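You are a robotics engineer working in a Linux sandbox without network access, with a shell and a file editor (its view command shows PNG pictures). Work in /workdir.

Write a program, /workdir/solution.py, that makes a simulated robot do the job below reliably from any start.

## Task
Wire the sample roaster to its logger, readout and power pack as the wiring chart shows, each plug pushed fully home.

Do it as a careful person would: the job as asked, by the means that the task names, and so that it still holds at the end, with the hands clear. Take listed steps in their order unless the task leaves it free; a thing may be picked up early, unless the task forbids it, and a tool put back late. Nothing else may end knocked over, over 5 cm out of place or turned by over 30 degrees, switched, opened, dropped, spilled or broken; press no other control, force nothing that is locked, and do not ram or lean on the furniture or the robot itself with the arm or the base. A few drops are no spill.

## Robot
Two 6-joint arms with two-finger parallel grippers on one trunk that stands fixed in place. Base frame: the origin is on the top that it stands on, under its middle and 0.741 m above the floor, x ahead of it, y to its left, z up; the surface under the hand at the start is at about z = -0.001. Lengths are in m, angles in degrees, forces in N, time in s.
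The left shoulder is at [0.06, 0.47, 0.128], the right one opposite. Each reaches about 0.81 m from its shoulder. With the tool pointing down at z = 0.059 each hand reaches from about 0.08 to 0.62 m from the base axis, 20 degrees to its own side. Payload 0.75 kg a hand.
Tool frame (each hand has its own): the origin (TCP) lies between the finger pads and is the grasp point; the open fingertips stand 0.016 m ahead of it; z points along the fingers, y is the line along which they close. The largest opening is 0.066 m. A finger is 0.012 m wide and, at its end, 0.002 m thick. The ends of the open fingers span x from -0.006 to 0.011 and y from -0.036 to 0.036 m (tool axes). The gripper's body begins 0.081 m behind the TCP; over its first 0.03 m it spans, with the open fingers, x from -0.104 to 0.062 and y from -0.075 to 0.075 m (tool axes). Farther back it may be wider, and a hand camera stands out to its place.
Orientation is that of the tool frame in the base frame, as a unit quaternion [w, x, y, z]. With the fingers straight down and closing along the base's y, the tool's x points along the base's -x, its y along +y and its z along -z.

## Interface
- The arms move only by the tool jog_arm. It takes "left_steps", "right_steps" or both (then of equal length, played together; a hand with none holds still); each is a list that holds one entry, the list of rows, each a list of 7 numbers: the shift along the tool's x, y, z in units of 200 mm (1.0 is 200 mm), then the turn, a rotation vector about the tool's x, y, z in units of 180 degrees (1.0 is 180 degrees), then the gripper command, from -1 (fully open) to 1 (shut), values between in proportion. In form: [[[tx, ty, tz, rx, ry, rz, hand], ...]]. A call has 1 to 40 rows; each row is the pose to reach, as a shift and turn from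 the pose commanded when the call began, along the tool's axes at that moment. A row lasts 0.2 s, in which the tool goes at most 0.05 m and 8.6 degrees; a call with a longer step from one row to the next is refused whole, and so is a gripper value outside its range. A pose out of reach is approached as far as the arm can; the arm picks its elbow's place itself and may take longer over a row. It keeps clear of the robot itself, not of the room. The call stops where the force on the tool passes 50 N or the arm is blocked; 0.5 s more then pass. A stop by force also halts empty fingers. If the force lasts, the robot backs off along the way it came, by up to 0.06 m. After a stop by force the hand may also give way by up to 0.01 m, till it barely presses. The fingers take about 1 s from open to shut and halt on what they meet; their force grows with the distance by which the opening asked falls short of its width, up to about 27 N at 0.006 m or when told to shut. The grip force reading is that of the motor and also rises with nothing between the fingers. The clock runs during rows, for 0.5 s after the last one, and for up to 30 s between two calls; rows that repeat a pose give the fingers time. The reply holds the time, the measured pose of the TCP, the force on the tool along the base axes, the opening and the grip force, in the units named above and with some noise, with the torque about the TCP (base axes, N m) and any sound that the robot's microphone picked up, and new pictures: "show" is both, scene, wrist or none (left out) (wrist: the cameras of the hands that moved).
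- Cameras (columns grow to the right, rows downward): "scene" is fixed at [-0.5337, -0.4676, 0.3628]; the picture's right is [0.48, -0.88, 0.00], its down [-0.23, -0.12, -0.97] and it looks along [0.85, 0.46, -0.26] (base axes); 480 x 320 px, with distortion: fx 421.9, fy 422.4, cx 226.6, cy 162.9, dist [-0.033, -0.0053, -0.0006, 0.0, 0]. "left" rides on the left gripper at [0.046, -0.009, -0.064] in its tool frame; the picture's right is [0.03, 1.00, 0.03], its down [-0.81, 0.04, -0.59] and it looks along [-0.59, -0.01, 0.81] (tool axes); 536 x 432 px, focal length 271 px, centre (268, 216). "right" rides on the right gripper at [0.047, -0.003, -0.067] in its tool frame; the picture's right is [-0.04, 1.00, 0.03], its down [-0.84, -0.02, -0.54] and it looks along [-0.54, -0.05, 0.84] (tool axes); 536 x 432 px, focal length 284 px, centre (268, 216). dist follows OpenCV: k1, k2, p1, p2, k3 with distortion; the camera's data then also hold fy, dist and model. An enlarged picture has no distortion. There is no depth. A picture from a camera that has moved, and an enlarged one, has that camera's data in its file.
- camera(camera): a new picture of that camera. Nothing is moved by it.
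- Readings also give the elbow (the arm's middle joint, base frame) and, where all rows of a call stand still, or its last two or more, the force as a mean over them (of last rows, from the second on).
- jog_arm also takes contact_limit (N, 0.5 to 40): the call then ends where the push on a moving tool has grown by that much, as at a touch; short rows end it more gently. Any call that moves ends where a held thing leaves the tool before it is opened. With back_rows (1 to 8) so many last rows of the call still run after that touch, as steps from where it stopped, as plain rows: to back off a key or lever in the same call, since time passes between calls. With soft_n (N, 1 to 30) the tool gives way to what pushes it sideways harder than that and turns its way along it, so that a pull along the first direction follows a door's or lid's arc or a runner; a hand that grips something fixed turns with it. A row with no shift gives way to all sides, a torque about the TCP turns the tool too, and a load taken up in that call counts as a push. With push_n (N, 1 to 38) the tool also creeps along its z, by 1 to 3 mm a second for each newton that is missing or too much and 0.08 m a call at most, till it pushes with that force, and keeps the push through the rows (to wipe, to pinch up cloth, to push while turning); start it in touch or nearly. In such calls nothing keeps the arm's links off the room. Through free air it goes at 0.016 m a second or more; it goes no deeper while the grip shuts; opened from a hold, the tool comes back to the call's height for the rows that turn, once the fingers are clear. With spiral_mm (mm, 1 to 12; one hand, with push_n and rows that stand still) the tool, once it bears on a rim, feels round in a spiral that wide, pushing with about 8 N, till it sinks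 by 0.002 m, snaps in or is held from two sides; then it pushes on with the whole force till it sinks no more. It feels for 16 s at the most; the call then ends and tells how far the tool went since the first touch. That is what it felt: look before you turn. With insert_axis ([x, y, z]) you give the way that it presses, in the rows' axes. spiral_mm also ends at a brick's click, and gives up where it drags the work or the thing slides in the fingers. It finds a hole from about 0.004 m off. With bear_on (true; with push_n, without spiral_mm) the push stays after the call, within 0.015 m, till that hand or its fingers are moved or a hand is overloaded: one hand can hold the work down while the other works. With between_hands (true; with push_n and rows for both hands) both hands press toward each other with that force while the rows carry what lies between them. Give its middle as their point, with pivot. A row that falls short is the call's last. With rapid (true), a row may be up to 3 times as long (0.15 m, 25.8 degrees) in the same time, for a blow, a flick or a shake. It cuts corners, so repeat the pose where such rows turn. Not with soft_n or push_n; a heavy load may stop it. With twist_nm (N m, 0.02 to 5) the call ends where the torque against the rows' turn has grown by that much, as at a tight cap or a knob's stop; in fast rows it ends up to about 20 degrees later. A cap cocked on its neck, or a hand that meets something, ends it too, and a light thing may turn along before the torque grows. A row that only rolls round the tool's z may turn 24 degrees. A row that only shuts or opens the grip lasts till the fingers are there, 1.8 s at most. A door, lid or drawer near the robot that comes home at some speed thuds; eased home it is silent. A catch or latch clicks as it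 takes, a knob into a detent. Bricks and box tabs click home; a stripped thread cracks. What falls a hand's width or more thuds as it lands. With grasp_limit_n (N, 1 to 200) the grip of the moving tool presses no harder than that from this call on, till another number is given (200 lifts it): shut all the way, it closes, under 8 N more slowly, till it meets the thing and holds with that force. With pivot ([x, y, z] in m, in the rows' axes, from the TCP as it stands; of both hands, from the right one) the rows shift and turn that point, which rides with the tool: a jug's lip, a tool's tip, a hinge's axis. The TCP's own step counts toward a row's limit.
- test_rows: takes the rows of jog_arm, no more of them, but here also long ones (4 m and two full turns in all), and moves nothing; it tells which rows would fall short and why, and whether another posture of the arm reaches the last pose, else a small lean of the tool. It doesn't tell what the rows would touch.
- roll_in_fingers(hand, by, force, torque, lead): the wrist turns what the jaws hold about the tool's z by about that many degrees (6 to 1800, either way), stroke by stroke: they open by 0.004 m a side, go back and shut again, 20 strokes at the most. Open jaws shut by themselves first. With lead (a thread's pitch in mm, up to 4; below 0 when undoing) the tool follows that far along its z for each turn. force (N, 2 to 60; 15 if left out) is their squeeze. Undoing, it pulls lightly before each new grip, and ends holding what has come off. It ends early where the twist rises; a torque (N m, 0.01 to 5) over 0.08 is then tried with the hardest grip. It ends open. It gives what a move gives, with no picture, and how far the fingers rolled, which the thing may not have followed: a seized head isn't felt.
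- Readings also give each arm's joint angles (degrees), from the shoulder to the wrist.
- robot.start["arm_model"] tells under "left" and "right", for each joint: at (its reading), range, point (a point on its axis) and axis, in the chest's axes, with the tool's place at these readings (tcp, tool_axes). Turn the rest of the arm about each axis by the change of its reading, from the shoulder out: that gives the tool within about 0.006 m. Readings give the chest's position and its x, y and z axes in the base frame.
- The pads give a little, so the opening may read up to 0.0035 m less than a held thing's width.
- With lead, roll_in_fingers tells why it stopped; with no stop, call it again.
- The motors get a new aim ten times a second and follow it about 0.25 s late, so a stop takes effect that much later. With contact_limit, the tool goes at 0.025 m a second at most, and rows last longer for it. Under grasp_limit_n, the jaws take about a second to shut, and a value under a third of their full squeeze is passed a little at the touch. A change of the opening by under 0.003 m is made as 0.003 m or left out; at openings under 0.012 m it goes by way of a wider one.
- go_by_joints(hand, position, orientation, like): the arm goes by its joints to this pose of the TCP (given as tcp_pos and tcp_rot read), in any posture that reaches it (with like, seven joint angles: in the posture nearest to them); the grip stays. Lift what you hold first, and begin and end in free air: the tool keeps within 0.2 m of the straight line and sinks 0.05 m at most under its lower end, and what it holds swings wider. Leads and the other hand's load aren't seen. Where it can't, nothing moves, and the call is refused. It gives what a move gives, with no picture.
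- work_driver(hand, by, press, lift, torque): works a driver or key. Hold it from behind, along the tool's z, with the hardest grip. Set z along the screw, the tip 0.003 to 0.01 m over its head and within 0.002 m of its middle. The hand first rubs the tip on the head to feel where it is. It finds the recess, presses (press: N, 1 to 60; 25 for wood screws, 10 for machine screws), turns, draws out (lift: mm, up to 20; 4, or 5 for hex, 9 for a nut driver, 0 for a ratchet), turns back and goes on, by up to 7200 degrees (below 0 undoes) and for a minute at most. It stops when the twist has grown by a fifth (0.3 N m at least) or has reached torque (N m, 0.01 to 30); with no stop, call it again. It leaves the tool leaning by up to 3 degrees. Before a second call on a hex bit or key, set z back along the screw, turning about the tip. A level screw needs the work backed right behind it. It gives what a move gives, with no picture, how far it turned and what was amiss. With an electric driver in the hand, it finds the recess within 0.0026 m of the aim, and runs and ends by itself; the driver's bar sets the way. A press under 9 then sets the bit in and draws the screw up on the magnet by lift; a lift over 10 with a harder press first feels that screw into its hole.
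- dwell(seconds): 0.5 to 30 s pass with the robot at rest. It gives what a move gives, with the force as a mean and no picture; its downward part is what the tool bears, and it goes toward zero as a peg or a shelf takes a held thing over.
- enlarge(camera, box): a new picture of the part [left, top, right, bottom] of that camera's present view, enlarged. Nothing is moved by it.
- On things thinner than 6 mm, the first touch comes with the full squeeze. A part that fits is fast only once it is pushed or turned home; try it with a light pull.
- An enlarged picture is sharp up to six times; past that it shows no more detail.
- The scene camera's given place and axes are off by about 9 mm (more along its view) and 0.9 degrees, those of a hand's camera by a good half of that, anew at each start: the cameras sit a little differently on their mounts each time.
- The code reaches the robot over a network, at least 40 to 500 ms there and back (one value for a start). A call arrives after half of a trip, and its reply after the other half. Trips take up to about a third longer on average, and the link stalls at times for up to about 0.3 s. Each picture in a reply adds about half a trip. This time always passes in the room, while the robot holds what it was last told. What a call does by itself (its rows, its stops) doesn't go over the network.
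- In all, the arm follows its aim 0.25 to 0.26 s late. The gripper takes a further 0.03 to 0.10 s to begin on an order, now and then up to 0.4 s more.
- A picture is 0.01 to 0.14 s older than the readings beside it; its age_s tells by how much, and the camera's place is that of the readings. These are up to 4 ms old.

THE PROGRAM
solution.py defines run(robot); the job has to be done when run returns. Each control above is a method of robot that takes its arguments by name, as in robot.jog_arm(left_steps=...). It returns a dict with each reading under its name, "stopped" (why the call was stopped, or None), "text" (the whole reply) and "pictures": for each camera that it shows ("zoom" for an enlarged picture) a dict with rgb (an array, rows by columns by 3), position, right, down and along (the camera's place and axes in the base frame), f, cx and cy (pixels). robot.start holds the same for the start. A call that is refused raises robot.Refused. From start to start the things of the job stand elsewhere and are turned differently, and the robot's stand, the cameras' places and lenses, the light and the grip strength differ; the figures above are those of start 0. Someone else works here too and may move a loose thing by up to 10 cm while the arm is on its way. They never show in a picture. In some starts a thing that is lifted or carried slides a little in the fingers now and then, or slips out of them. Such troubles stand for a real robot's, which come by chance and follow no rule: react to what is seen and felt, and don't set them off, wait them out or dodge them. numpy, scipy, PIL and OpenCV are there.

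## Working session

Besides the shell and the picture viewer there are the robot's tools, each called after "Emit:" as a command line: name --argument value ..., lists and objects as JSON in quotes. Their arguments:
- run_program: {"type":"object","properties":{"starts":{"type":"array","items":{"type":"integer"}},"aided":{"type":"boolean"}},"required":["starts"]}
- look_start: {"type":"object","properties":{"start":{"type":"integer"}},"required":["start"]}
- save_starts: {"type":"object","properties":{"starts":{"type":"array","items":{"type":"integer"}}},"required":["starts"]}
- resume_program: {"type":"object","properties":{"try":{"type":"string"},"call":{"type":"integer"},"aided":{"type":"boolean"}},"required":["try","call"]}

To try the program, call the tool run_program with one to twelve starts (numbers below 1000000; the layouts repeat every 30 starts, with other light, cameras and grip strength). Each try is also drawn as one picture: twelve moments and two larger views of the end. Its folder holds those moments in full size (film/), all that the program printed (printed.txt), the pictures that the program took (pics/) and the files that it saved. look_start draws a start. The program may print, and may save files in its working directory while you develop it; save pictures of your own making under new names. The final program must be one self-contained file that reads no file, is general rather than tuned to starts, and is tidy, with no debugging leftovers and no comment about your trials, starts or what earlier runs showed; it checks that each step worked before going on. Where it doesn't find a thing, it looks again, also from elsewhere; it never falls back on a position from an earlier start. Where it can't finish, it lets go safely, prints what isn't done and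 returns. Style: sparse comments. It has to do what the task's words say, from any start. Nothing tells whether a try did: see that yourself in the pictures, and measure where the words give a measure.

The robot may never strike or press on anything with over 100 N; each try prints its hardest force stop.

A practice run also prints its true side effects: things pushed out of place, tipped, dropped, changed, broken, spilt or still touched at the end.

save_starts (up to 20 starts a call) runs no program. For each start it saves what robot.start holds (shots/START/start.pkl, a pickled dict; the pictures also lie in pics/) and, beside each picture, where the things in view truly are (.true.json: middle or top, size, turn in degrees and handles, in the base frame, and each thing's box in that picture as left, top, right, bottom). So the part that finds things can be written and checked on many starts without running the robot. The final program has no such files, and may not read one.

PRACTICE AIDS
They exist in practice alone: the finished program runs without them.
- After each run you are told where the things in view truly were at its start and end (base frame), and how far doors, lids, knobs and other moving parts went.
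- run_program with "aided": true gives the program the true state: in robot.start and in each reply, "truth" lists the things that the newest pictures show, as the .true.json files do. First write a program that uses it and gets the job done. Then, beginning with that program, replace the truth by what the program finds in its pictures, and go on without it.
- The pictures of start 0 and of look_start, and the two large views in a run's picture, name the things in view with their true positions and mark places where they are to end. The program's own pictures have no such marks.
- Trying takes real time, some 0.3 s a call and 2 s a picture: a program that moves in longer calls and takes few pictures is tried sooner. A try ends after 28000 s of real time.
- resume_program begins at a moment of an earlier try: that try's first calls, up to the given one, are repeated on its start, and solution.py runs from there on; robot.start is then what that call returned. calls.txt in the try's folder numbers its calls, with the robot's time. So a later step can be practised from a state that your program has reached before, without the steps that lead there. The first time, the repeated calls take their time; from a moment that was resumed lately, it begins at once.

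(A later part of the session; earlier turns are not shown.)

Emit:
run_program --starts '[120,123,124,125,128,121]' --aided true

```text
start 120: the program ran to its end; ended at 807 s after 560 calls; force stops 0; side effects: none; picture: runs/014_start120/film.png
truly, at the start (base frame, m): red lead middle [0.219, -0.026, 0.001]; red plug middle [0.307, 0.184, 0.005], turned -6.0 degrees; red plug middle [0.16, -0.24, 0.005], turned 179.0 degrees; yellow lead middle [0.156, -0.105, 0.003]; yellow plug middle [0.13, -0.332, 0.005], turned 172.0 degrees; green lead middle [0.282, -0.069, 0.003]; green plug middle [0.375, 0.089, 0.005], turned -51.0 degrees; green plug middle [0.306, -0.235, 0.005], turned -140.0 degrees; blue lead middle [0.245, -0.198, 0.001]; blue plug middle [0.257, -0.045, 0.005], turned -20.0 degrees; blue plug middle [0.201, -0.357, 0.005], turned 147.0 degrees; white lead middle [0.148, -0.127, 0.003]; white plug middle [0.227, 0.05, 0.005], turned -46.0 degrees; white plug middle [0.087, -0.314, 0.005], turned 143.0 degrees; wiring chart middle [0.513, -0.207, 0.165], turned -105.0 degrees; tube cap middle [0.461, 0.39, 0.006], turned -107.0 degrees
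truly, at the end (base frame, m): red lead middle [0.302, 0.112, 0.012]; red plug middle [0.44, 0.218, 0.031], turned -104.0 degrees; red plug middle [0.369, -0.038, 0.031], turned -105.0 degrees; yellow lead middle [0.226, 0.055, 0.009]; yellow plug middle [0.087, 0.216, 0.005], turned 61.0 degrees; yellow plug middle [0.359, -0.078, 0.031], turned -104.0 degrees; green lead middle [0.309, 0.05, 0.028]; green plug middle [0.414, 0.117, 0.031], turned 75.0 degrees; green plug middle [0.38, 0.003, 0.031], turned -105.0 degrees; blue lead middle [0.25, -0.179, 0.014]; blue plug middle [0.346, -0.117, 0.03], turned -106.0 degrees; blue plug middle [0.302, -0.28, 0.031], turned -105.0 degrees; white lead middle [0.205, -0.142, 0.009]; white plug middle [0.333, -0.127, 0.015], turned -99.0 degrees; white plug middle [0.123, -0.224, 0.006], turned -10.0 degrees; tube cap middle [0.222, 0.425, 0.006], turned -73.0 degrees

start 123: the program crashed; ended at 249 s after 154 calls; force stops 15, the hardest at 68 N; side effects: red lead is still touched; picture: runs/014_start123/film.png
truly, at the start (base frame, m): red lead middle [0.307, 0.14, -0.006]; red plug middle [0.323, -0.09, -0.003], turned 179.0 degrees; yellow lead middle [0.219, -0.141, -0.005]; yellow plug middle [0.248, 0.068, -0.002], turned 27.0 degrees; yellow plug middle [0.167, -0.351, -0.003], turned -153.0 degrees; green lead middle [0.374, 0.041, -0.004]; green plug middle [0.4, 0.229, -0.003], turned -16.0 degrees; green plug middle [0.413, -0.133, -0.001], turned -145.0 degrees; blue lead middle [0.387, -0.125, -0.005]; blue plug middle [0.356, 0.042, -0.002], turned 11.0 degrees; blue plug middle [0.363, -0.283, -0.003], turned 138.0 degrees; white lead middle [0.28, -0.078, -0.006];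 white plug middle [0.283, 0.123, -0.003], turned -1.0 degrees; white plug middle [0.278, -0.279, -0.003], turned 179.0 degrees; wiring chart middle [0.627, -0.09, 0.149], turned -93.0 degrees; tube cap middle [0.435, 0.413, -0.001], turned -57.0 degrees
truly, at the end (base frame, m): red lead middle [0.387, 0.107, 0.037]; red plug middle [0.448, 0.027, 0.023], turned -89.0 degrees; yellow lead middle [0.219, -0.141, -0.005]; yellow plug middle [0.248, 0.068, -0.002], turned 27.0 degrees; yellow plug middle [0.167, -0.351, -0.003], turned -153.0 degrees; green lead middle [0.378, 0.085, 0.01]; green plug middle [0.452, 0.069, 0.023], turned -92.0 degrees; blue lead middle [0.348, -0.113, 0.002]; blue plug middle [0.378, 0.007, 0.004], turned -103.0 degrees; blue plug middle [0.436, -0.222, 0.023], turned -93.0 degrees; white lead middle [0.28, -0.078, -0.006]; white plug middle [0.283, 0.124, -0.003], turned 0.0 degrees; white plug middle [0.278, -0.279, -0.003], turned 179.0 degrees; tube cap middle [0.273, 0.399, -0.001], turned -146.0 degrees; tube cap middle [0.222, 0.491, -0.001], turned -41.0 degrees; tube cap middle [0.324, 0.468, -0.001], turned -60.0 degrees
nt call last):
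  File "solution.py", line 1473, in wire
    self.serve(plug, socket)
    ~~~~~~~~~~^^^^^^^^^^^^^^
  File "solution.py", line 1438, in serve
    plug = self.bench.inspect(plug, self.arm_for(socket), (0, -25, 25)[self.setbacks[socket] % 3])
  File "solution.py", line 1123, in inspect
    top = self.look_down(plug.place, arm, aside)
  File "solution.py", line 1092, in look_down
    work.travel(arm, tool, WIDE)
    ~~~~~~~~~~~^^^^^^^^^^^^^^^^^
  File "solution.py", line 942, in travel
    self.retire()
    ~~~~~~~~~~~^^
  File "solution.py", line 952, in retire
    self.travel(self.busy, parked(self.busy), WIDE)
    ~~~~~~~~~~~^^^^^^^^^^^^^^^^^^^^^^^^^^^^^^^^^^^^
  File "solution.py", line 948, in travel
    self.take_way(arm, ways, widest, 0.035)
    ~~~~~~~~~~~~~^^^^^^^^^^^^^^^^^^^^^^^^^^
  File "solution.py", line 937, in take_way
    arm.go(*best, step=step)
    ~~~~~~^^^^^^^^^^^^^^^^^^
  File "solution.py", line 277, in go
    raise Trouble(f'the {self.name} arm did not get where it was sent ({reply["stopped"]})')
<run_path>.Trouble: the right arm did not get where it was sent (stopped in row 4 (right hand): the force on the tool passed its limit at 60 N (the readings are from after the stop); the commanded pose is now the measured one)

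During handling of the above exception, another exception occurred:

Traceback (most recent call last):
  File "solution.py", line 1506, in run
    keep('start', start=robot.start); _run(Spy(robot))
                                      ~~~~^^^^^^^^^^^^
  File "solution.py", line 1486, in run
    Wiring(work, Bench(work, views)).wire()
    ~~~~~~~~~~~~~~~~~~~~~~~~~~~~~~~~~~~~~^^
  File "solution.py", line 1478, in wire
    self.recover(socket)
    ~~~~~~~~~~~~^^^^^^^^
  File "solution.py", line 1461, in recover
    self.let_go(arm)
    ~~~~~~~~~~~^^^^^
  File "solution.py", line 1321, in let_go
    self.work.take_way(arm, ways, STRADDLE, 0.015)
    ~~~~~~~~~~~~~~~~~~^^^^^^^^^^^^^^^^^^^^^^^^^^^^
  File "solution.py", line 937, in take_way
    arm.go(*best, step=step)
    ~~~~~~^^^^^^^^^^^^^^^^^^
  File "solution.py", line 277, in go
    raise Trouble(f'the {self.name} arm did not get where it was sent ({reply["stopped"]})')
<run_path>.Trouble: the right arm did not get where it was sent (None)

start 124: the program ran to its end; ended at 798 s after 439 calls; force stops 0; side effects: none; picture: runs/014_start124/film.png
truly, at the start (base frame, m): red lead middle [0.324, 0.035, -0.002]; red plug middle [0.414, 0.245, 0.001], turned -11.0 degrees; yellow lead middle [0.156, -0.027, -0.003]; yellow plug middle [0.285, 0.144, 0.001], turned -7.0 degrees; yellow plug middle [0.029, -0.183, 0.001], turned -165.0 degrees; green lead middle [0.315, -0.024, -0.002]; green plug middle [0.339, 0.167, 0.001], turned -7.0 degrees; green plug middle [0.285, -0.215, 0.001], turned 170.0 degrees; blue lead middle [0.224, -0.237, -0.001]; blue plug middle [0.252, -0.07, 0.006], turned -3.0 degrees; white lead middle [0.237, -0.109, -0.002]; white plug middle [0.245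, 0.083, 0.001], turned 21.0 degrees; wiring chart middle [0.522, -0.255, 0.164], turned -102.0 degrees; tube cap middle [0.242, 0.298, 0.002], turned -149.0 degrees; tube cap middle [0.309, 0.342, 0.002], turned -101.0 degrees; tube cap middle [0.418, 0.341, 0.002], turned -150.0 degrees
truly, at the end (base frame, m): red lead middle [0.299, 0.058, 0.007]; red plug middle [0.429, 0.167, 0.027], turned -102.0 degrees; red plug middle [0.37, -0.092, 0.027], turned -102.0 degrees; yellow lead middle [0.315, -0.033, 0.015]; yellow plug middle [0.418, 0.115, 0.027], turned -101.0 degrees; yellow plug middle [0.361, -0.133, 0.027], turned -101.0 degrees; green lead middle [0.294, 0.029, 0.012]; green plug middle [0.407, 0.065, 0.027], turned -102.0 degrees; green plug middle [0.379, -0.052, 0.027], turned -102.0 degrees; blue lead middle [0.203, -0.219, 0.002]; blue plug middle [0.35, -0.173, 0.026], turned -102.0 degrees; white lead middle [0.203, -0.169, 0.007]; white plug middle [0.341, -0.213, 0.027], turned -104.0 degrees; white plug middle [0.117, -0.215, 0.006], turned -170.0 degrees; wiring chart middle [0.522, -0.255, 0.164], turned -102.0 degrees

start 125: the program ran to its end; ended at 614 s after 354 calls; force stops 1, the hardest at 50 N; side effects: none; picture: runs/014_start125/film.png
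truly, at the start (base frame, m): red lead middle [0.286, 0.011, -0.004]; red plug middle [0.346, 0.228, -0.001], turned -47.0 degrees; red plug middle [0.26, -0.221, -0.001], turned 168.0 degrees; yellow lead middle [0.117, -0.141, -0.005]; yellow plug middle [0.209, 0.04, -0.001], turned -53.0 degrees; yellow plug middle [0.152, -0.358, -0.001], turned -170.0 degrees; green lead middle [0.391, -0.033, -0.004]; green plug middle [0.399, 0.135, -0.001], turned 40.0 degrees; green plug middle [0.355, -0.208, -0.001], turned -163.0 degrees; blue lead middle [0.315, -0.174, -0.005]; blue plug middle [0.35, -0.009, -0.001], turned 0.0 degrees; blue plug middle [0.301, -0.34, -0.001], turned -167.0 degrees; white lead middle [0.281, -0.127, -0.005]; white plug middle [0.312, 0.048, -0.001], turned 23.0 degrees; white plug middle [0.229, -0.295, -0.001], turned -163.0 degrees; wiring chart middle [0.574, -0.172, 0.143], turned -96.0 degrees
truly, at the end (base frame, m): red lead middle [0.334, 0.101, 0.007]; red plug middle [0.466, 0.216, 0.026], turned -101.0 degrees; red plug middle [0.415, -0.045, 0.026], turned -101.0 degrees; yellow lead middle [0.325, 0.062, 0.008]; yellow plug middle [0.456, 0.163, 0.026], turned -101.0 degrees; yellow plug middle [0.407, -0.088, 0.026], turned -101.0 degrees; green lead middle [0.334, 0.047, 0.008]; green plug middle [0.446, 0.109, 0.026], turned -101.0 degrees; green plug middle [0.423, -0.003, 0.026], turned -101.0 degrees; blue lead middle [0.3, -0.192, 0.011]; blue plug middle [0.397, -0.13, 0.026], turned -100.0 degrees; blue plug middle [0.365, -0.293, 0.026], turned -102.0 degrees; white lead middle [0.305, -0.255, 0.011]; white plug middle [0.388, -0.171, 0.026], turned -104.0 degrees; white plug middle [0.341, -0.42, 0.026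], turned -104.0 degrees; tube cap middle [0.236, 0.462, 0.0], turned -114.0 degrees

start 128: the program ran to its end; ended at 1768 s after 1318 calls; force stops 1, the hardest at 58 N; side effects: none; picture: runs/014_start128/film.png
truly, at the start (base frame, m): red lead middle [0.345, 0.034, 0.001]; red plug middle [0.348, 0.254, 0.005], turned -17.0 degrees; red plug middle [0.344, -0.182, 0.005], turned 146.0 degrees; yellow lead middle [0.237, -0.003, 0.001]; yellow plug middle [0.276, 0.224, 0.005], turned -22.0 degrees; yellow plug middle [0.159, -0.212, 0.005], turned 146.0 degrees; green lead middle [0.447, 0.04, 0.001]; green plug middle [0.406, 0.21, 0.005], turned 54.0 degrees; green plug middle [0.432, -0.152, 0.005], turned 180.0 degrees; blue lead middle [0.404, -0.177, 0.001]; blue plug middle [0.399, -0.008, 0.005], turned 1.0 degrees; blue plug middle [0.343, -0.322, 0.005], turned 130.0 degrees; white lead middle [0.275, -0.112, 0.001]; white plug middle [0.269, 0.084, 0.005], turned 5.0 degrees; white plug middle [0.216, -0.297, 0.005], turned 155.0 degrees; tube cap middle [0.262, 0.327, 0.006], turned -64.0 degrees
truly, at the end (base frame, m): red lead middle [0.364, 0.089, 0.012]; red plug middle [0.47, 0.226, 0.031], turned -89.0 degrees; red plug middle [0.468, -0.04, 0.031], turned -90.0 degrees; yellow lead middle [0.36, 0.046, 0.013]; yellow plug middle [0.47, 0.173, 0.031], turned -90.0 degrees; yellow plug middle [0.468, -0.082, 0.031], turned -90.0 degrees; green lead middle [0.37, 0.047, 0.013]; green plug middle [0.47, 0.12, 0.031], turned -90.0 degrees; green plug middle [0.468, 0.002, 0.031], turned -89.0 degrees; blue lead middle [0.355, -0.216, 0.008]; blue plug middle [0.4, -0.117, 0.005], turned -88.0 degrees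; blue plug middle [0.467, -0.292, 0.031], turned -90.0 degrees; white lead middle [0.316, -0.331, 0.007]; white plug middle [0.467, -0.422, 0.031], turned -90.0 degrees; white plug middle [0.15, -0.336, 0.005], turned 131.0 degrees; tube cap middle [0.215, 0.426, 0.006], turned -74.0 degrees

start 121: the program ran to its end; ended at 623 s after 356 calls; force stops 0; side effects: none; picture: runs/014_start121/film.png
truly, at the start (base frame, m): red lead middle [0.313, 0.047, 0.002]; red plug middle [0.313, 0.279, 0.004], turned 17.0 degrees; red plug middle [0.317, -0.186, 0.005], turned -175.0 degrees; yellow lead middle [0.289, -0.048, -0.001]; yellow plug middle [0.224, 0.177, 0.003], turned 16.0 degrees; yellow plug middle [0.353, -0.274, 0.003], turned -164.0 degrees; green lead middle [0.314, 0.106, -0.001]; green plug middle [0.375, 0.271, 0.003], turned -47.0 degrees; green plug middle [0.352, -0.077, 0.003], turned -156.0 degrees; blue lead middle [0.463, -0.114, -0.001]; blue plug middle [0.455, 0.056, 0.003], turned -7.0 degrees; blue plug middle [0.439, -0.274, 0.003], turned 147.0 degrees; white lead middle [0.258, -0.111, -0.001]; white plug middle [0.218, 0.088, 0.003], turned -2.0 degrees; white plug middle [0.299, -0.309, 0.003], turned -166.0 degrees; wiring chart middle [0.655, -0.066, 0.154], turned -85.0 degrees
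truly, at the end (base frame, m): red lead middle [0.339, 0.213, 0.01]; red plug middle [0.436, 0.351, 0.03], turned -86.0 degrees; red plug middle [0.456, 0.085, 0.03], turned -84.0 degrees; yellow lead middle [0.344, 0.148, 0.012]; yellow plug middle [0.439, 0.297, 0.03], turned -85.0 degrees; yellow plug middle [0.459, 0.043, 0.03], turned -86.0 degrees; green lead middle [0.347, 0.181, 0.013]; green plug middle [0.444, 0.244, 0.03], turned -86.0 degrees; green plug middle [0.452, 0.128, 0.03], turned -85.0 degrees; blue lead middle [0.386, -0.073, 0.013]; blue plug middle [0.46, 0.0, 0.03], turned -86.0 degrees; blue plug middle [0.473, -0.167, 0.03], turned -86.0 degrees; white lead middle [0.39, -0.186, 0.012]; white plug middle [0.464, -0.043, 0.03], turned -86.0 degrees; white plug middle [0.484, -0.297, 0.03], turned -85.0 degrees; tube cap middle [0.306, 0.457, 0.004], turned -125.0 degrees
```

```bash
cd /workdir; cut -c1-170 runs/014_start121/log.txt | head -150
```

```text
[   8] assign [0.98 0.99 0.98 0.99 0.99 0.99 0.98 0.98 0.97 0.99] [0 4 1 5 2 3 8 6 9 7]
[  10] == next blue 6
[  16] inspect blue [0.4512 0.0551 0.0048] 83 [1.   0.92 0.78 0.66] d -0.016
[  16] grip inf None
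[  16] rake 0.004 0 left 24
[  19]     settle 0 0.9
[  20]   down [ 0.8 -0.7  1.9]
[  23]   end [ 0.4  1.3 -5.1]
[  24] == next blue 6
[  27] inspect blue [0.4424 0.0577 0.0048] 97 [1.   0.76 0.78 0.67] d -0.024
[  27] grip inf None
[  27] rake 0.012 0 left 24
[  30]     settle 0 0.9
[  31]   down [ 0.5 -0.9  1.4]
[  35]   end [2.2 1.3 0.4]
[  36] == next blue 6
[  39] inspect blue [0.3889 0.0518 0.0048] 113 [0.92 0.83 0.71 0.62] d -0.078
[  40] grip 0.01 ('right', 30, 0, 0)
[  47]   hover [-0.2 -1.7 -0.6] [ 0.03 -0.    1.  ] 1.015 0.95 z 5.6
[  48]   hover [-0.5  1.1 -1.1] [0.01 0.   1.  ] 1.03 0.97 z 4.6
[  49]     settle 1 0.3
[  50]     settle 0 1.0
[  51]   shut 1.0 -0.8
[  65]   held [ 3.2  0.3 18.3] [-0.3  0.4  0.1] 1.0 1
[  65]   sight None
[  67]     before [-5.9 -1.  -0.8]
[  69]     nudge [-1.4  1.4  0.9]
[  70]     nudge [-1.7  0.6 -0.3]
[  71]     nudge [-2.1  0.  -0.8]
[  72]     nudge [-0.5 -1.7 -0.1]
[  74]     nudge [0.1 1.3 0.7]
[  75]     advance [ 1.4  1.5 -0.4]
[  77]     press 5 [ 1.9  1.3 -0.5]
[  79]     before [-1.6  1.6 -2.2]
[  80]     nudge [ 0.1  0.4 -1.1]
[  81]     nudge [ 1.8  0.1 -0.4]
[  82]     advance [ 1.6 -0.7 -0.3]
[  84]     press 5 [ 4.9  0.  -0.3]
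[  87]    ~ 92.5 ['heard: snap']
[  88]     press 18 [10.4  0.  -0.4]
[  90]   gap blue -0.6 1.0 [0.6 0.  0. ]
[  90] == next blue 8
[  93] inspect blue [ 0.4116 -0.2629  0.0045] -59 [0.99 0.81 0.76 0.63] d -0.079
[  94] grip 0.01 ('right', 30, 0, 0)
[  97]   hover [ 0.1  0.8 -0.5] [-0. -0.  1.] 1.024 0.98 z 5.4
[  98]   hover [ 0.4 -0.8 -1. ] [-0.02 -0.    1.  ] 1.035 0.99 z 4.3
[  98]     settle 0 1.1
[  99]     settle 0 1.0
[ 100]   shut 1.0 -0.8
[ 108]   held [ 2.   0.3 17.5] [ 0.3 -1.3 -1.1] 1.0 1
[ 108]   sight None
[ 111]     before [-5.3 -0.8 -2.9]
[ 112]     nudge [-0.3  0.9  0.5]
[ 113]     nudge [ 0.2 -0.3  0.8]
[ 114]     nudge [-0.3 -0.7  0.4]
[ 115]     nudge [-1.5 -0.3 -0.4]
[ 117]     advance [ 2.   1.1 -0.2]
[ 119]     press 5 [ 4.   0.6 -0.2]
[ 121]    ~ 129.3 ['heard: snap']
[ 122]     press 18 [10.6  0.2  0. ]
[ 124]   gap blue -0.6 1.0 [ 0.6  0.  -0. ]
[ 124] == next green 2
[ 129] inspect green [0.3711 0.2689 0.0034] 43 [0.98 0.79 0.75 0.59] d -0.081
[ 129] grip 0.01 ('left', 30, 0, 0)
[ 132]   hover [ 0.7 -0.3 -0.1] [ 0.04 -0.    1.  ] 1.027 0.95 z 4.8
[ 134]   hover [ 0.4  0.3 -0.2] [ 0. -0.  1.] 1.027 0.96 z 4.5
[ 134]     settle 0 1.0
[ 134]     settle 0 0.2
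[ 136]   shut 0.2 -0.8
[ 144]   held [ 2.9 -1.  17.1] [0.3 0.5 0.1] 0.99 1
[ 144]   sight [ 0.   -0.01 -0.  ]
[ 147]     before [-4.2  0.6 -2.3]
[ 148]     nudge [-0.7 -1.3 -0.1]
[ 149]     nudge [ 0.8 -0.4  0. ]
[ 151]     advance [ 2.5  0.2 -0.2]
[ 154]     press 5 [ 5.4 -0.1 -0.3]
[ 158]     press 18 [11.   0.2 -0.2]
[ 160]    ~ 168.1 ['heard: snap']
[ 161]     press 28 [14.3  0.1  0.8]
[ 163]   gap green -0.4 0.97 [ 0.4  0.  -0. ]
[ 163] == next green 3
[ 167] inspect green [ 0.3487 -0.0762  0.0038] -69 [0.87 0.67 0.71 0.57] d -0.127
[ 168] grip 0.07 ('left', 30, 0, 0)
[ 170]   hover [ 0.1 -0.5 -0.1] [-0.11  0.01  0.99] 1.03 0.84 z 5.2
[ 172]   hover [-0.1  0.5 -0.7] [-0.01  0.    1.  ] 1.031 0.85 z 4.5
[ 175]     settle 2 0.7
[ 176]     settle 0 1.1
[ 178]   shut 1.1 -0.8
[ 193]   held [ 5.  -1.3 17.3] [-2.  -4.   1.1] 0.99 1
[ 193]   sight [ 0.    0.05 -0.22]
[ 198]     before [-4.8  0.2 -1.6]
[ 200]     nudge [-2.4  0.5 -0.1]
[ 202]     advance [ 1.3 -0.6 -0.3]
[ 205]     press 5 [ 6.6  0.1 -0.4]
[ 209]    ~ 204.0 ['heard: snap']
[ 209]     press 18 [13.8  0.5 -0.3]
[ 212]   gap green 0.4 0.87 [-0.4 -0.   0. ]
[ 212] == next red 0
[ 215] inspect red [0.3057 0.278  0.0043] 80 [1.   0.86 0.79 0.67] d -0.146
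[ 215] grip 0.01 ('left', 30, 0, 0)
[ 219]   hover [ 1.2  1.  -1.3] [ 0.01 -0.    1.  ] 1.029 0.91 z 4.5
[ 221]   hover [ 0.1  0.3 -0.4] [ 0.01 -0.    1.  ] 1.03 0.95 z 4.1
[ 221]     settle 1 0.7
[ 222]     settle 0 0.7
[ 224]   shut 0.7 -0.8
[ 241]   held [ 4.1 -1.  17. ] [0.1 0.4 0.4] 1.0 1
[ 241]   sight [ 0.   -0.35 -0.04]
[ 245]     before [-6.3  0.  -1.5]
[ 247]     nudge [0.  1.1 0.7]
[ 249]     nudge [-1.  -0.1  0. ]
[ 251]     advance [ 4.2  0.2 -0.1]
[ 255]     press 5 [ 9.2  0.1 -0.1]
[ 258]    ~ 241.7 ['heard: snap']
[ 258]     press 18 [13.6 -0.3  0. ]
[ 261]   gap red 0.1 0.72 [-0.1  0.2 -0. ]
[ 261] == next yellow 5
[ 266] inspect yellow [ 0.3473 -0.2731  0.0044] -74 [1.   0.91 0.79 0.64] d -0.144
[ 266] grip 0.01 ('right', 30, 0, 0)
[ 270]   hover [ 0.4  0.5 -0.7] [-0. -0.  1.] 1.03 1.0 z 5.2
[ 271]   hover [ 0.  -0.2 -0.2] [-0.01 -0.    1.  ] 1.031 1.0 z 5.0
[ 271]     settle 0 1.1
[ 272]     settle 0 0.9
[ 274]   shut 0.9 -0.8
[ 295]   held [ 3.1  0.3 18.7] [ 0.1 -0.2 -0.8] 1.0 1
[ 295]   sight [ 0.   -0.02 -0.05]
[ 298]     before [-7.3 -0.7 -2. ]
[ 300]     nudge [-0.6  1.5  2.1]
[ 302]     nudge [ 0.7 -0.5  0.3]
[ 303]     nudge [-0.2 -0.6 -1.2]
[ 305]     nudge [0.7 0.  0.3]
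[ 307]     advance [1.4 0.7 0.4]
[ 310]     press 5 [6.7 0.1 0. ]
[ 313]    ~ 285.4 ['heard: snap']
[ 314]     press 18 [13.4  0.4  0.1]
[ 317]   gap yellow -0.4 1.0 [0.4 0.  0. ]
[ 317] == next red 4
[ 319] !! trouble the red plug is no longer where it was
[ 319] search ['red'] [0.3129 0.2577 0.0047]
[ 323] search ['red'] [0.3086 0.3176 0.0047]
[ 325] search ['red'] [0.2531 0.2534 0.0047]
[ 327] search ['red'] [0.2574 0.1936 0.0047]
[ 328] search ['red'] [0.2488 0.3133 0.0047]
[ 330] search ['red'] [0.2617 0.1337 0.0047]
[ 333] search ['red'] [0.3043 0.3774 0.0047]
[ 335] search ['red'] [0.1976 0.1893 0.0047]
[ 337] search ['red'] [0.266  0.0739 0.0047]
[ 339] == next white 9
[ 344] inspect white [ 0.2933 -0.3101  0.0042] -76 [0.99 0.72 0.47 0.63] d -0.2
[ 344] grip 0.01 ('right', 30, 0, 0)
[ 347]   hover [ 0.5  0.5 -0.4] [-0.01 -0.    1.  ] 1.03 0.95 z 5.3
```

```bash
cd /workdir && for s in 120 123 124 125 128 121; do echo "#### $s"; grep -E "== next|!!|gap|RESULT|lay down|rake|stopped|search" runs/014_start$s/log.txt | sed 's/(the readings are from after the stop); the commanded pose is now the measured one//' | cut -c1-150 | head -70; done
```

```text
#### 120
[  14] == next green 3
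[  53]    ~ 37.0 ['heard: snap', 'stops so far: 1', 'stopped in row 7 (right hand): the arm was blocked; the commanded pose is now the measured one']
[  56]   gap green -0.1 0.99 [ 0.1  0.1 -0. ]
[  56] == next green 2
[ 101]   gap green 0.4 1.0 [-0.3  0.1 -0. ]
[ 101] == next blue 8
[ 110] !! trouble the blue plug does not lie as it seemed to
[ 111] == next blue 6
[ 161]   gap blue -0.0 0.59 [ 0.  -0.2 -0. ]
[ 161] == next red 0
[ 209]   gap red 1.0 1.0 [-1.   0.1 -0. ]
[ 209] == next blue 8
[ 246]   gap blue -0.3 1.0 [ 0.3  0.  -0. ]
[ 246] search ['red'] [0.298  0.1874 0.0041]
[ 250] search ['red'] [0.2817 0.1296 0.0041]
[ 252] search ['red'] [0.372  0.2289 0.0041]
[ 254] search ['red'] [0.3142 0.2452 0.0041]
[ 255] search ['red'] [0.224  0.1459 0.0041]
[ 257] search ['red'] [0.2402 0.2037 0.0041]
[ 259] search ['red'] [0.2077 0.0881 0.0041]
[ 261] search ['red'] [0.2565 0.2614 0.0041]
[ 263] search ['red'] [0.1915 0.0304 0.0041]
[ 265] search ['red'] [0.3883 0.2867 0.0041]
[ 268] search ['red'] [0.3305 0.3029 0.0041]
[ 270] search ['red'] [0.1662 0.1622 0.0041]
[ 272] search ['red'] [0.15   0.1044 0.0041]
[ 273] search ['red'] [0.1825 0.2199 0.0041]
[ 275] search ['red'] [ 0.1752 -0.0274  0.0041]
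[ 278] search ['red'] [0.2728 0.3192 0.0041]
[ 281] search ['red'] [0.1337 0.0466 0.0041]
[ 283] search ['red'] [0.1987 0.2777 0.0041]
[ 285] search ['red'] [ 0.159  -0.0851  0.0041]
[ 288] == next yellow 5
[ 305] lay down [ 0.1435 -0.3062  0.0041] -16
[ 319] == next yellow 5
[ 355]   gap yellow -0.6 1.0 [ 0.7  0.  -0. ]
[ 355] == next white 7
[ 493] !! trouble the white plug does not go in
[ 498] lay down [ 0.2593 -0.1714  0.0041] -16
[ 510] == next white 7
[ 633] !! trouble the white plug does not go in
[ 637] lay down [ 0.2588 -0.1731  0.0041] -16
[ 650] == next white 7
[ 788] !! trouble the white plug does not go in
[ 792] lay down [ 0.2586 -0.174   0.0041] -16
[ 802] == next red 4
[ 866]   gap red -0.6 0.95 [ 0.7  0.2 -0. ]
[ 866] == next white 7
[ 985] !! trouble the white plug does not go in
[ 989] lay down [ 0.2592 -0.172   0.0041] -16
[1002] == next white 9
[1020] !! trouble the right hand has no clear way
[1021] lay down [ 0.1083 -0.2466  0.0041] -16
[1067] == next white 7
[1074] !! trouble no hand can get at the white plug
[1074] == next white 7
[1077] !! trouble what looked like a white plug is none
[1077] search ['white'] [-0.0396  0.0954  0.0041]
[1080] !! trouble the right arm did not get where it was sent (None)
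[1080] search ['white'] [-0.0396  0.0954  0.0041]
[1080] !! trouble the right arm did not get where it was sent (None)
[1080] search ['white'] [-0.0396  0.0954  0.0041]
[1081] !! trouble the right arm did not get where it was sent (None)
[1081] search ['white'] [-0.0396  0.0954  0.0041]
[1082] !! trouble the right arm did not get where it was sent (None)
[1082] search ['white'] [-0.0396  0.0954  0.0041]
[1082] !! trouble the right arm did not get where it was sent (None)
[1082] search ['white'] [-0.0396  0.0954  0.0041]
[1083] !! trouble the right arm did not get where it was sent (None)
[1083] search ['white'] [-0.0396  0.0954  0.0041]
#### 123
[  16] == next green 3
[  80]   gap green -0.1 1.0 [ 0.1  0.  -0. ]
[  80] == next green 2
[ 120]   gap green -0.1 1.0 [ 0.2  0.  -0.1]
[ 120] == next blue 8
[ 159]   gap blue -0.2 1.0 [ 0.3  0.  -0. ]
[ 159] == next red 4
[ 218]   gap red -0.7 1.0 [ 0.7  0.  -0. ]
[ 218] == next blue 6
[ 264]    ~ 206.9 ['stops so far: 1, the hardest at 54 N', 'stopped in row 33 (right hand): the force on the tool passed its limit at 54 N ']
[ 264] !! trouble the right arm did not get where it was sent (stopped in row 33 (right hand): the force on the tool passed its limit at 54 N )
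[ 267] lay down [ 0.384  -0.012  -0.0018] -3
[ 281] == next blue 6
[ 285]    ~ 214.5 ['stops so far: 2, the hardest at 54 N', 'stopped in row 4 (right hand): the force on the tool passed its limit at 50 N ']
[ 285] !! trouble the right arm did not get where it was sent (stopped in row 4 (right hand): the force on the tool passed its limit at 50 N )
[ 285] == next red 0
[ 288]    ~ 216.0 ['stops so far: 3, the hardest at 59 N', 'stopped in row 5 (right hand): the force on the tool passed its limit at 59 N ']
[ 288] !! trouble the right arm did not get where it was sent (stopped in row 5 (right hand): the force on the tool passed its limit at 59 N )
[ 288] == next blue 6
[ 293]    ~ 218.2 ['stops so far: 4, the hardest at 59 N', 'stopped in row 8 (right hand): the arm was blocked; the commanded pose is now the measured
[ 293] !! trouble the right arm did not get where it was sent (stopped in row 8 (right hand): the arm was blocked; the commanded pose is now the measu
[ 293] == next white 9
[ 296]    ~ 219.7 ['stops so far: 5, the hardest at 59 N', 'stopped in row 5 (right hand): the force on the tool passed its limit at 57 N ']
[ 296] !! trouble the right arm did not get where it was sent (stopped in row 5 (right hand): the force on the tool passed its limit at 57 N )
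[ 296] == next white 7
[ 300]    ~ 221.3 ['stops so far: 6, the hardest at 59 N', 'stopped in row 5 (right hand): the force on the tool passed its limit at 59 N ']
[ 300] !! trouble the right arm did not get where it was sent (stopped in row 5 (right hand): the force on the tool passed its limit at 59 N )
[ 300] == next red 0
[ 303]    ~ 223.0 ['stops so far: 7, the hardest at 59 N', 'stopped in row 5 (right hand): the force on the tool passed its limit at 59 N ']
[ 303] !! trouble the right arm did not get where it was sent (stopped in row 5 (right hand): the force on the tool passed its limit at 59 N )
[ 303] == next blue 6
[ 308]    ~ 225.0 ['stops so far: 8, the hardest at 59 N', 'stopped in row 7 (right hand): the arm was blocked; the commanded pose is now the measured
[ 308] !! trouble the right arm did not get where it was sent (stopped in row 7 (right hand): the arm was blocked; the commanded pose is now the measu
[ 308] == next white 9
[ 312]    ~ 226.6 ['stops so far: 9, the hardest at 68 N', 'stopped in row 5 (right hand): the force on the tool passed its limit at 68 N ']
[ 312] !! trouble the right arm did not get where it was sent (stopped in row 5 (right hand): the force on the tool passed its limit at 68 N )
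[ 317] == next yellow 1
[ 321]    ~ 230.9 ['stops so far: 10, the hardest at 68 N', 'stopped in row 5 (right hand): the force on the tool passed its limit at 59 N ']
[ 321] !! trouble the right arm did not get where it was sent (stopped in row 5 (right hand): the force on the tool passed its limit at 59 N )
[ 326] == next white 7
[ 328]    ~ 234.5 ['stops so far: 11, the hardest at 68 N', 'stopped in row 2 (right hand): the force on the tool passed its limit at 50 N ']
[ 328] !! trouble the right arm did not get where it was sent (stopped in row 2 (right hand): the force on the tool passed its limit at 50 N )
[ 328] == next red 0
[ 330]    ~ 235.7 ['stops so far: 12, the hardest at 68 N', 'stopped in row 3 (right hand): the force on the tool passed its limit at 50 N ']
[ 330] !! trouble the right arm did not get where it was sent (stopped in row 3 (right hand): the force on the tool passed its limit at 50 N )
[ 330] == next blue 6
[ 334]    ~ 237.6 ['stops so far: 13, the hardest at 68 N', 'stopped in row 5 (right hand): the force on the tool passed its limit at 50 N ']
[ 334] !! trouble the right arm did not get where it was sent (stopped in row 5 (right hand): the force on the tool passed its limit at 50 N )
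[ 334] == next white 9
[ 337]    ~ 239.2 ['stops so far: 14, the hardest at 68 N', 'stopped in row 5 (right hand): the force on the tool passed its limit at 64 N ']
[ 337] !! trouble the right arm did not get where it was sent (stopped in row 5 (right hand): the force on the tool passed its limit at 64 N )
[ 342] == next yellow 1
[ 345]    ~ 243.5 ['stops so far: 15, the hardest at 68 N', 'stopped in row 4 (right hand): the force on the tool passed its limit at 63 N ']
[ 345] !! trouble the right arm did not get where it was sent (stopped in row 4 (right hand): the force on the tool passed its limit at 63 N )
[ 345] == next white 7
[ 348]    ~ 244.9 ['stops so far: 16, the hardest at 68 N', 'stopped in row 4 (right hand): the force on the tool passed its limit at 56 N ']
[ 348] !! trouble the right arm did not get where it was sent (stopped in row 4 (right hand): the force on the tool passed its limit at 56 N )
[ 348] == next red 0
[ 351]    ~ 246.3 ['stops so far: 17, the hardest at 68 N', 'stopped in row 4 (right hand): the force on the tool passed its limit at 60 N ']
[ 351] !! trouble the right arm did not get where it was sent (stopped in row 4 (right hand): the force on the tool passed its limit at 60 N )
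#### 124
[  15] search ['yellow'] [ 0.2121 -0.5255  0.0009]
[  21] search ['yellow'] [0.2786 0.0738 0.0009]
[  25] search ['yellow'] [0.2911 0.1325 0.0009]
[  30] == next red 0
[  75]   gap red 0.7 0.99 [-0.7 -0.   0. ]
[  75] == next green 3
[ 121]   gap green 0.3 1.0 [-0.4  0.1  0. ]
[ 121] == next white 7
[ 126] !! trouble the white plug is no longer where it was
[ 126] == next green 2
[ 197]   gap green 0.5 0.96 [-0.5 -0.   0. ]
[ 197] search ['yellow'] [0.2911 0.1325 0.0009]
[ 199] == next blue 6
[ 243]   gap blue 0.1 1.0 [-0.1  0.1  0. ]
[ 243] == next blue 8
[ 243] !! trouble the blue plug is no longer where it was
[ 243] search ['blue'] [ 0.2535 -0.0435  0.0009]
[ 245] search ['blue'] [ 0.241  -0.1022  0.0009]
[ 247] search ['blue'] [ 0.2872 -0.1734  0.0009]
[ 249] search ['blue'] [ 0.2285 -0.1609  0.0009]
[ 251] search ['blue'] [ 0.2747 -0.2321  0.0009]
[ 253] == next yellow 1
[ 312]   gap yellow -0.0 1.0 [ 0.1  0.1 -0. ]
[ 312] == next red 4
[ 410]   gap red 0.7 0.99 [-0.7  0.  -0. ]
[ 410] == next white 9
[ 425] !! trouble the fingers do not hold the white plug alone
[ 426] == next blue 8
[ 426] !! trouble the blue plug is no longer where it was
[ 426] search ['blue'] [ 0.1784 -0.3956  0.0009]
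[ 426] search ['blue'] [ 0.191  -0.3369  0.0009]
[ 429] == next white 9
[ 446] !! trouble the right hand has no clear way
[ 447] lay down [ 0.1395 -0.2667  0.0009] -12
[ 488] == next white 7
[ 500] !! trouble the white plug does not lie as it seemed to
[ 501] == next blue 8
[ 502] !! trouble the blue plug is no longer where it was
[ 502] search ['blue'] [ 0.1784 -0.3956  0.0009]
[ 502] search ['blue'] [ 0.191  -0.3369  0.0009]
[ 506] == next white 9
[ 523] !! trouble the right hand has no clear way
[ 524] lay down [ 0.1141 -0.266   0.0009] 46
[ 538] == next white 7
[ 557] !! trouble the fingers do not hold the white plug alone
[ 561] == next yellow 5
[ 655]   gap yellow -0.2 1.0 [ 0.2  0.  -0. ]
[ 655] == next white 7
[ 723]   gap white 0.1 0.86 [-0.1 -0.1 -0. ]
[ 723] == next white 9
[ 727] !! trouble the white plug is no longer where it was
[ 727] == next blue 8
[ 727] !! trouble the blue plug is no longer where it was
[ 727] search ['blue'] [ 0.1323 -0.3244  0.0009]
[ 732] == next blue 8
[ 732] !! trouble the blue plug is no longer where it was
[ 732] search ['blue'] [ 0.1323 -0.3244  0.0009]
[ 733] == next white 9
[ 745] !! trouble the right hand has no clear way
[ 746] lay down [ 0.1234 -0.2221  0.0009] -12
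[ 768] == next blue 8
[ 768] !! trouble the blue plug is no longer where it was
[ 769] search ['blue'] [ 0.1323 -0.3244  0.0009]
[ 772] == next white 9
[ 786] !! trouble the right hand has no clear way
[ 787] lay down [ 0.1255 -0.2123  0.0009] -12
[ 813] == next blue 8
[ 813] !! trouble the blue plug is no longer where it was
[ 815] search ['blue'] [ 0.1323 -0.3244  0.0009]
[ 817] == next white 9
#### 125
[  16] == next green 2
[  33] lay down [0.3342 0.1304 0.0008] -11
[  54] == next blue 8
[ 102]   gap blue -0.6 1.0 [ 0.7  0.1 -0.1]
[ 102] == next blue 6
[ 142]    ~ 119.6 ['stops so far: 1', 'stopped in row 6 (right hand): the arm was blocked; the commanded pose is now the measured one']
[ 145]    ~ 122.1 ['heard: snap', 'stops so far: 2', 'stopped in row 5 (right hand): the arm was blocked; the commanded pose is now the measured one']
[ 148]   gap blue -0.2 1.0 [ 0.2  0.1 -0. ]
[ 148] == next green 3
[ 185]    ~ 159.3 ['stops so far: 3', 'stopped in row 7 (right hand): the arm was blocked; the commanded pose is now the measured one']
[ 188]    ~ 161.9 ['heard: snap', 'stops so far: 4', 'stopped in row 6 (right hand): the arm was blocked; the commanded pose is now the measured one']
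[ 191]   gap green 0.1 1.0 [-0.1 -0.1 -0. ]
[ 191] == next red 4
[ 210]    ~ 182.4 ['stops so far: 5, the hardest at 50 N', 'stopped in row 1 (right hand): the force on the tool passed its limit at 50 N ']
[ 210] !! trouble the fingers do not hold the red plug alone
[ 215] == next green 2
[ 257]   gap green 0.3 0.96 [-0.3 -0.1  0. ]
[ 257] == next white 7
[ 318]   gap white 0.6 0.92 [-0.5 -0.  -0. ]
[ 318] == next red 0
[ 364]   gap red 0.3 0.99 [-0.3 -0.   0. ]
[ 364] == next white 9
[ 409]   gap white -4.0 0.67 [ 4. -0.  0.]
[ 409] == next red 4
[ 421] !! trouble the red plug does not lie as it seemed to
[ 423] == next red 4
[ 436] !! trouble the red plug does not lie as it seemed to
[ 437] == next yellow 5
[ 437] !! trouble the yellow plug is no longer where it was
[ 437] search ['yellow'] [ 0.1698 -0.3643  0.0006]
[ 437] search ['yellow'] [ 0.122  -0.2942  0.0006]
[ 441] == next red 4
[ 499]   gap red -0.4 1.0 [ 0.4  0.1 -0. ]
[ 499] == next yellow 1
[ 515] !! trouble the fingers do not get down beside the yellow plug
[ 518] == next yellow 5
[ 518] !! trouble the yellow plug is no longer where it was
[ 519] search ['yellow'] [ 0.1698 -0.3643  0.0006]
[ 519] search ['yellow'] [ 0.122  -0.2942  0.0006]
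[ 525] == next yellow 1
[ 597]   gap yellow 0.2 1.0 [-0.3 -0.   0.1]
[ 597] == next yellow 5
[ 597] !! trouble the yellow plug is no longer where it was
[ 597] search ['yellow'] [0.1886 0.0595 0.0006]
[ 600] search ['yellow'] [ 0.2364 -0.0105  0.0006]
[ 602] search ['yellow'] [ 0.2253 -0.0695  0.0006]
[ 604] == next yellow 5
[ 657]   gap yellow -0.3 1.0 [0.3 0.  0. ]
[ 657] RESULT ++++++++++
#### 128
[  11] == next green 2
[  25] lay down [0.3536 0.1655 0.008 ] 0
[  46] == next green 2
[  83]   gap green -0.7 1.0 [ 0.6 -0.1  0. ]
[  83] == next red 0
[ 118]   gap red -0.9 0.99 [ 0.9 -0.1  0. ]
[ 118] == next blue 8
[ 127] !! trouble the blue plug does not lie as it seemed to
[ 128] == next green 3
[ 173]   gap green 0.1 1.0 [-0.2 -0.   0.1]
[ 173] == next blue 6
[ 254] !! trouble the blue plug does not go in
[ 256] lay down [ 0.3807 -0.1159  0.008 ] 0
[ 264] == next red 4
[ 379] !! trouble the red plug does not go in
[ 382] lay down [0.4044 0.0527 0.008 ] 0
[ 395] search ['blue'] [ 0.3477 -0.3851  0.008 ]
[ 398] == next red 4
[ 455]    ~ 375.1 ['heard: snap', 'stops so far: 1', 'stopped in row 6 (left hand): the arm was blocked; the commanded pose is now the measured one']
[ 458]   gap red -0.0 1.0 [-0.1 -0.1  0.1]
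[ 458] == next blue 6
[ 554] !! trouble the blue plug does not go in
[ 557] lay down [ 0.4057 -0.1141  0.008 ] 0
[ 564] search ['blue'] [0.3432 0.2149 0.008 ]
[ 568] == next blue 8
[ 644]    ~ 533.1 ['heard: snap', 'stops so far: 2, the hardest at 58 N', 'stopped in row 6 (right hand): the force on the tool passed its limit at 58
[ 647]   gap blue -0.4 1.0 [0.4 0.  0. ]
[ 647] == next yellow 1
[ 701]   gap yellow 0.4 0.94 [-0.4  0.   0. ]
[ 701] == next blue 6
[ 803] !! trouble the blue plug does not go in
[ 805] lay down [ 0.4057 -0.1161  0.008 ] 0
[ 811] == next blue 6
[ 884] !! trouble the blue plug does not go in
[ 886] lay down [ 0.4057 -0.1162  0.008 ] 0
[ 891] == next blue 6
[ 971] !! trouble the blue plug does not go in
[ 973] lay down [ 0.4057 -0.116   0.008 ] 0
[ 978] == next white 9
[ 985] !! trouble the white plug does not lie as it seemed to
[ 987] == next blue 6
[1079] !! trouble the blue plug does not go in
[1081] lay down [ 0.4057 -0.1167  0.008 ] 0
[1086] == next white 9
[1094] !! trouble the white plug does not lie as it seemed to
[1096] == next blue 6
[1161] !! trouble the blue plug does not go in
[1163] lay down [ 0.4057 -0.1166  0.008 ] 0
[1168] == next white 7
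[1282] !! trouble the white plug does not go in
[1285] lay down [ 0.406  -0.1609  0.008 ] 0
[1297] == next white 9
[1344]   gap white 1.2 0.96 [-1.3  0.   0.1]
[1344] == next blue 6
[1425] !! trouble the blue plug does not go in
[1428] lay down [ 0.4057 -0.1148  0.008 ] 1
[1433] == next blue 6
[1436] rake 0.018 0 right 24
[1448] == next yellow 5
[1491]   gap yellow 0.7 1.0 [-0.7  0.1 -0. ]
[1491] == next white 7
[1494] !! trouble the white plug is no longer where it was
[1494] == next blue 6
[1562] !! trouble the blue plug does not go in
[1564] lay down [ 0.4057 -0.1168  0.008 ] 0
[1569] == next blue 6
[1634] !! trouble the blue plug does not go in
[1636] lay down [ 0.4057 -0.1157  0.008 ] 0
[1641] == next blue 6
[1710] !! trouble the blue plug does not go in
#### 121
[  10] == next blue 6
[  16] rake 0.004 0 left 24
[  24] == next blue 6
[  27] rake 0.012 0 left 24
[  36] == next blue 6
[  90]   gap blue -0.6 1.0 [0.6 0.  0. ]
[  90] == next blue 8
[ 124]   gap blue -0.6 1.0 [ 0.6  0.  -0. ]
[ 124] == next green 2
[ 163]   gap green -0.4 0.97 [ 0.4  0.  -0. ]
[ 163] == next green 3
[ 212]   gap green 0.4 0.87 [-0.4 -0.   0. ]
[ 212] == next red 0
[ 261]   gap red 0.1 0.72 [-0.1  0.2 -0. ]
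[ 261] == next yellow 5
[ 317]   gap yellow -0.4 1.0 [0.4 0.  0. ]
[ 317] == next red 4
[ 319] !! trouble the red plug is no longer where it was
[ 319] search ['red'] [0.3129 0.2577 0.0047]
[ 323] search ['red'] [0.3086 0.3176 0.0047]
[ 325] search ['red'] [0.2531 0.2534 0.0047]
[ 327] search ['red'] [0.2574 0.1936 0.0047]
[ 328] search ['red'] [0.2488 0.3133 0.0047]
[ 330] search ['red'] [0.2617 0.1337 0.0047]
[ 333] search ['red'] [0.3043 0.3774 0.0047]
[ 335] search ['red'] [0.1976 0.1893 0.0047]
[ 337] search ['red'] [0.266  0.0739 0.0047]
[ 339] == next white 9
[ 377]   gap white -4.6 0.57 [4.5 0.1 0. ]
[ 377] == next yellow 1
[ 397] lay down [0.3283 0.1836 0.0049] 37
[ 413] == next yellow 1
[ 467]   gap yellow 0.5 1.0 [-0.5 -0.   0. ]
[ 467] == next white 7
[ 473] !! trouble the white plug is no longer where it was
[ 473] search ['white'] [ 0.2919 -0.2852  0.0047]
[ 476] search ['white'] [ 0.3474 -0.221   0.0047]
[ 478] search ['white'] [ 0.356  -0.3407  0.0047]
[ 480] search ['white'] [ 0.2876 -0.2253  0.0047]
[ 483] search ['white'] [ 0.2832 -0.1655  0.0047]
[ 485] == next red 4
[ 538]   gap red -0.4 0.87 [0.4 0.1 0. ]
[ 538] == next white 7
[ 553] !! trouble the fingers do not hold the white plug alone
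[ 554] == next white 7
[ 565] !! trouble the white plug does not lie as it seemed to
[ 567] == next white 7
[ 609]   gap white -1.1 0.95 [1.1 0.  0. ]
[ 609] RESULT ++++++++++
```

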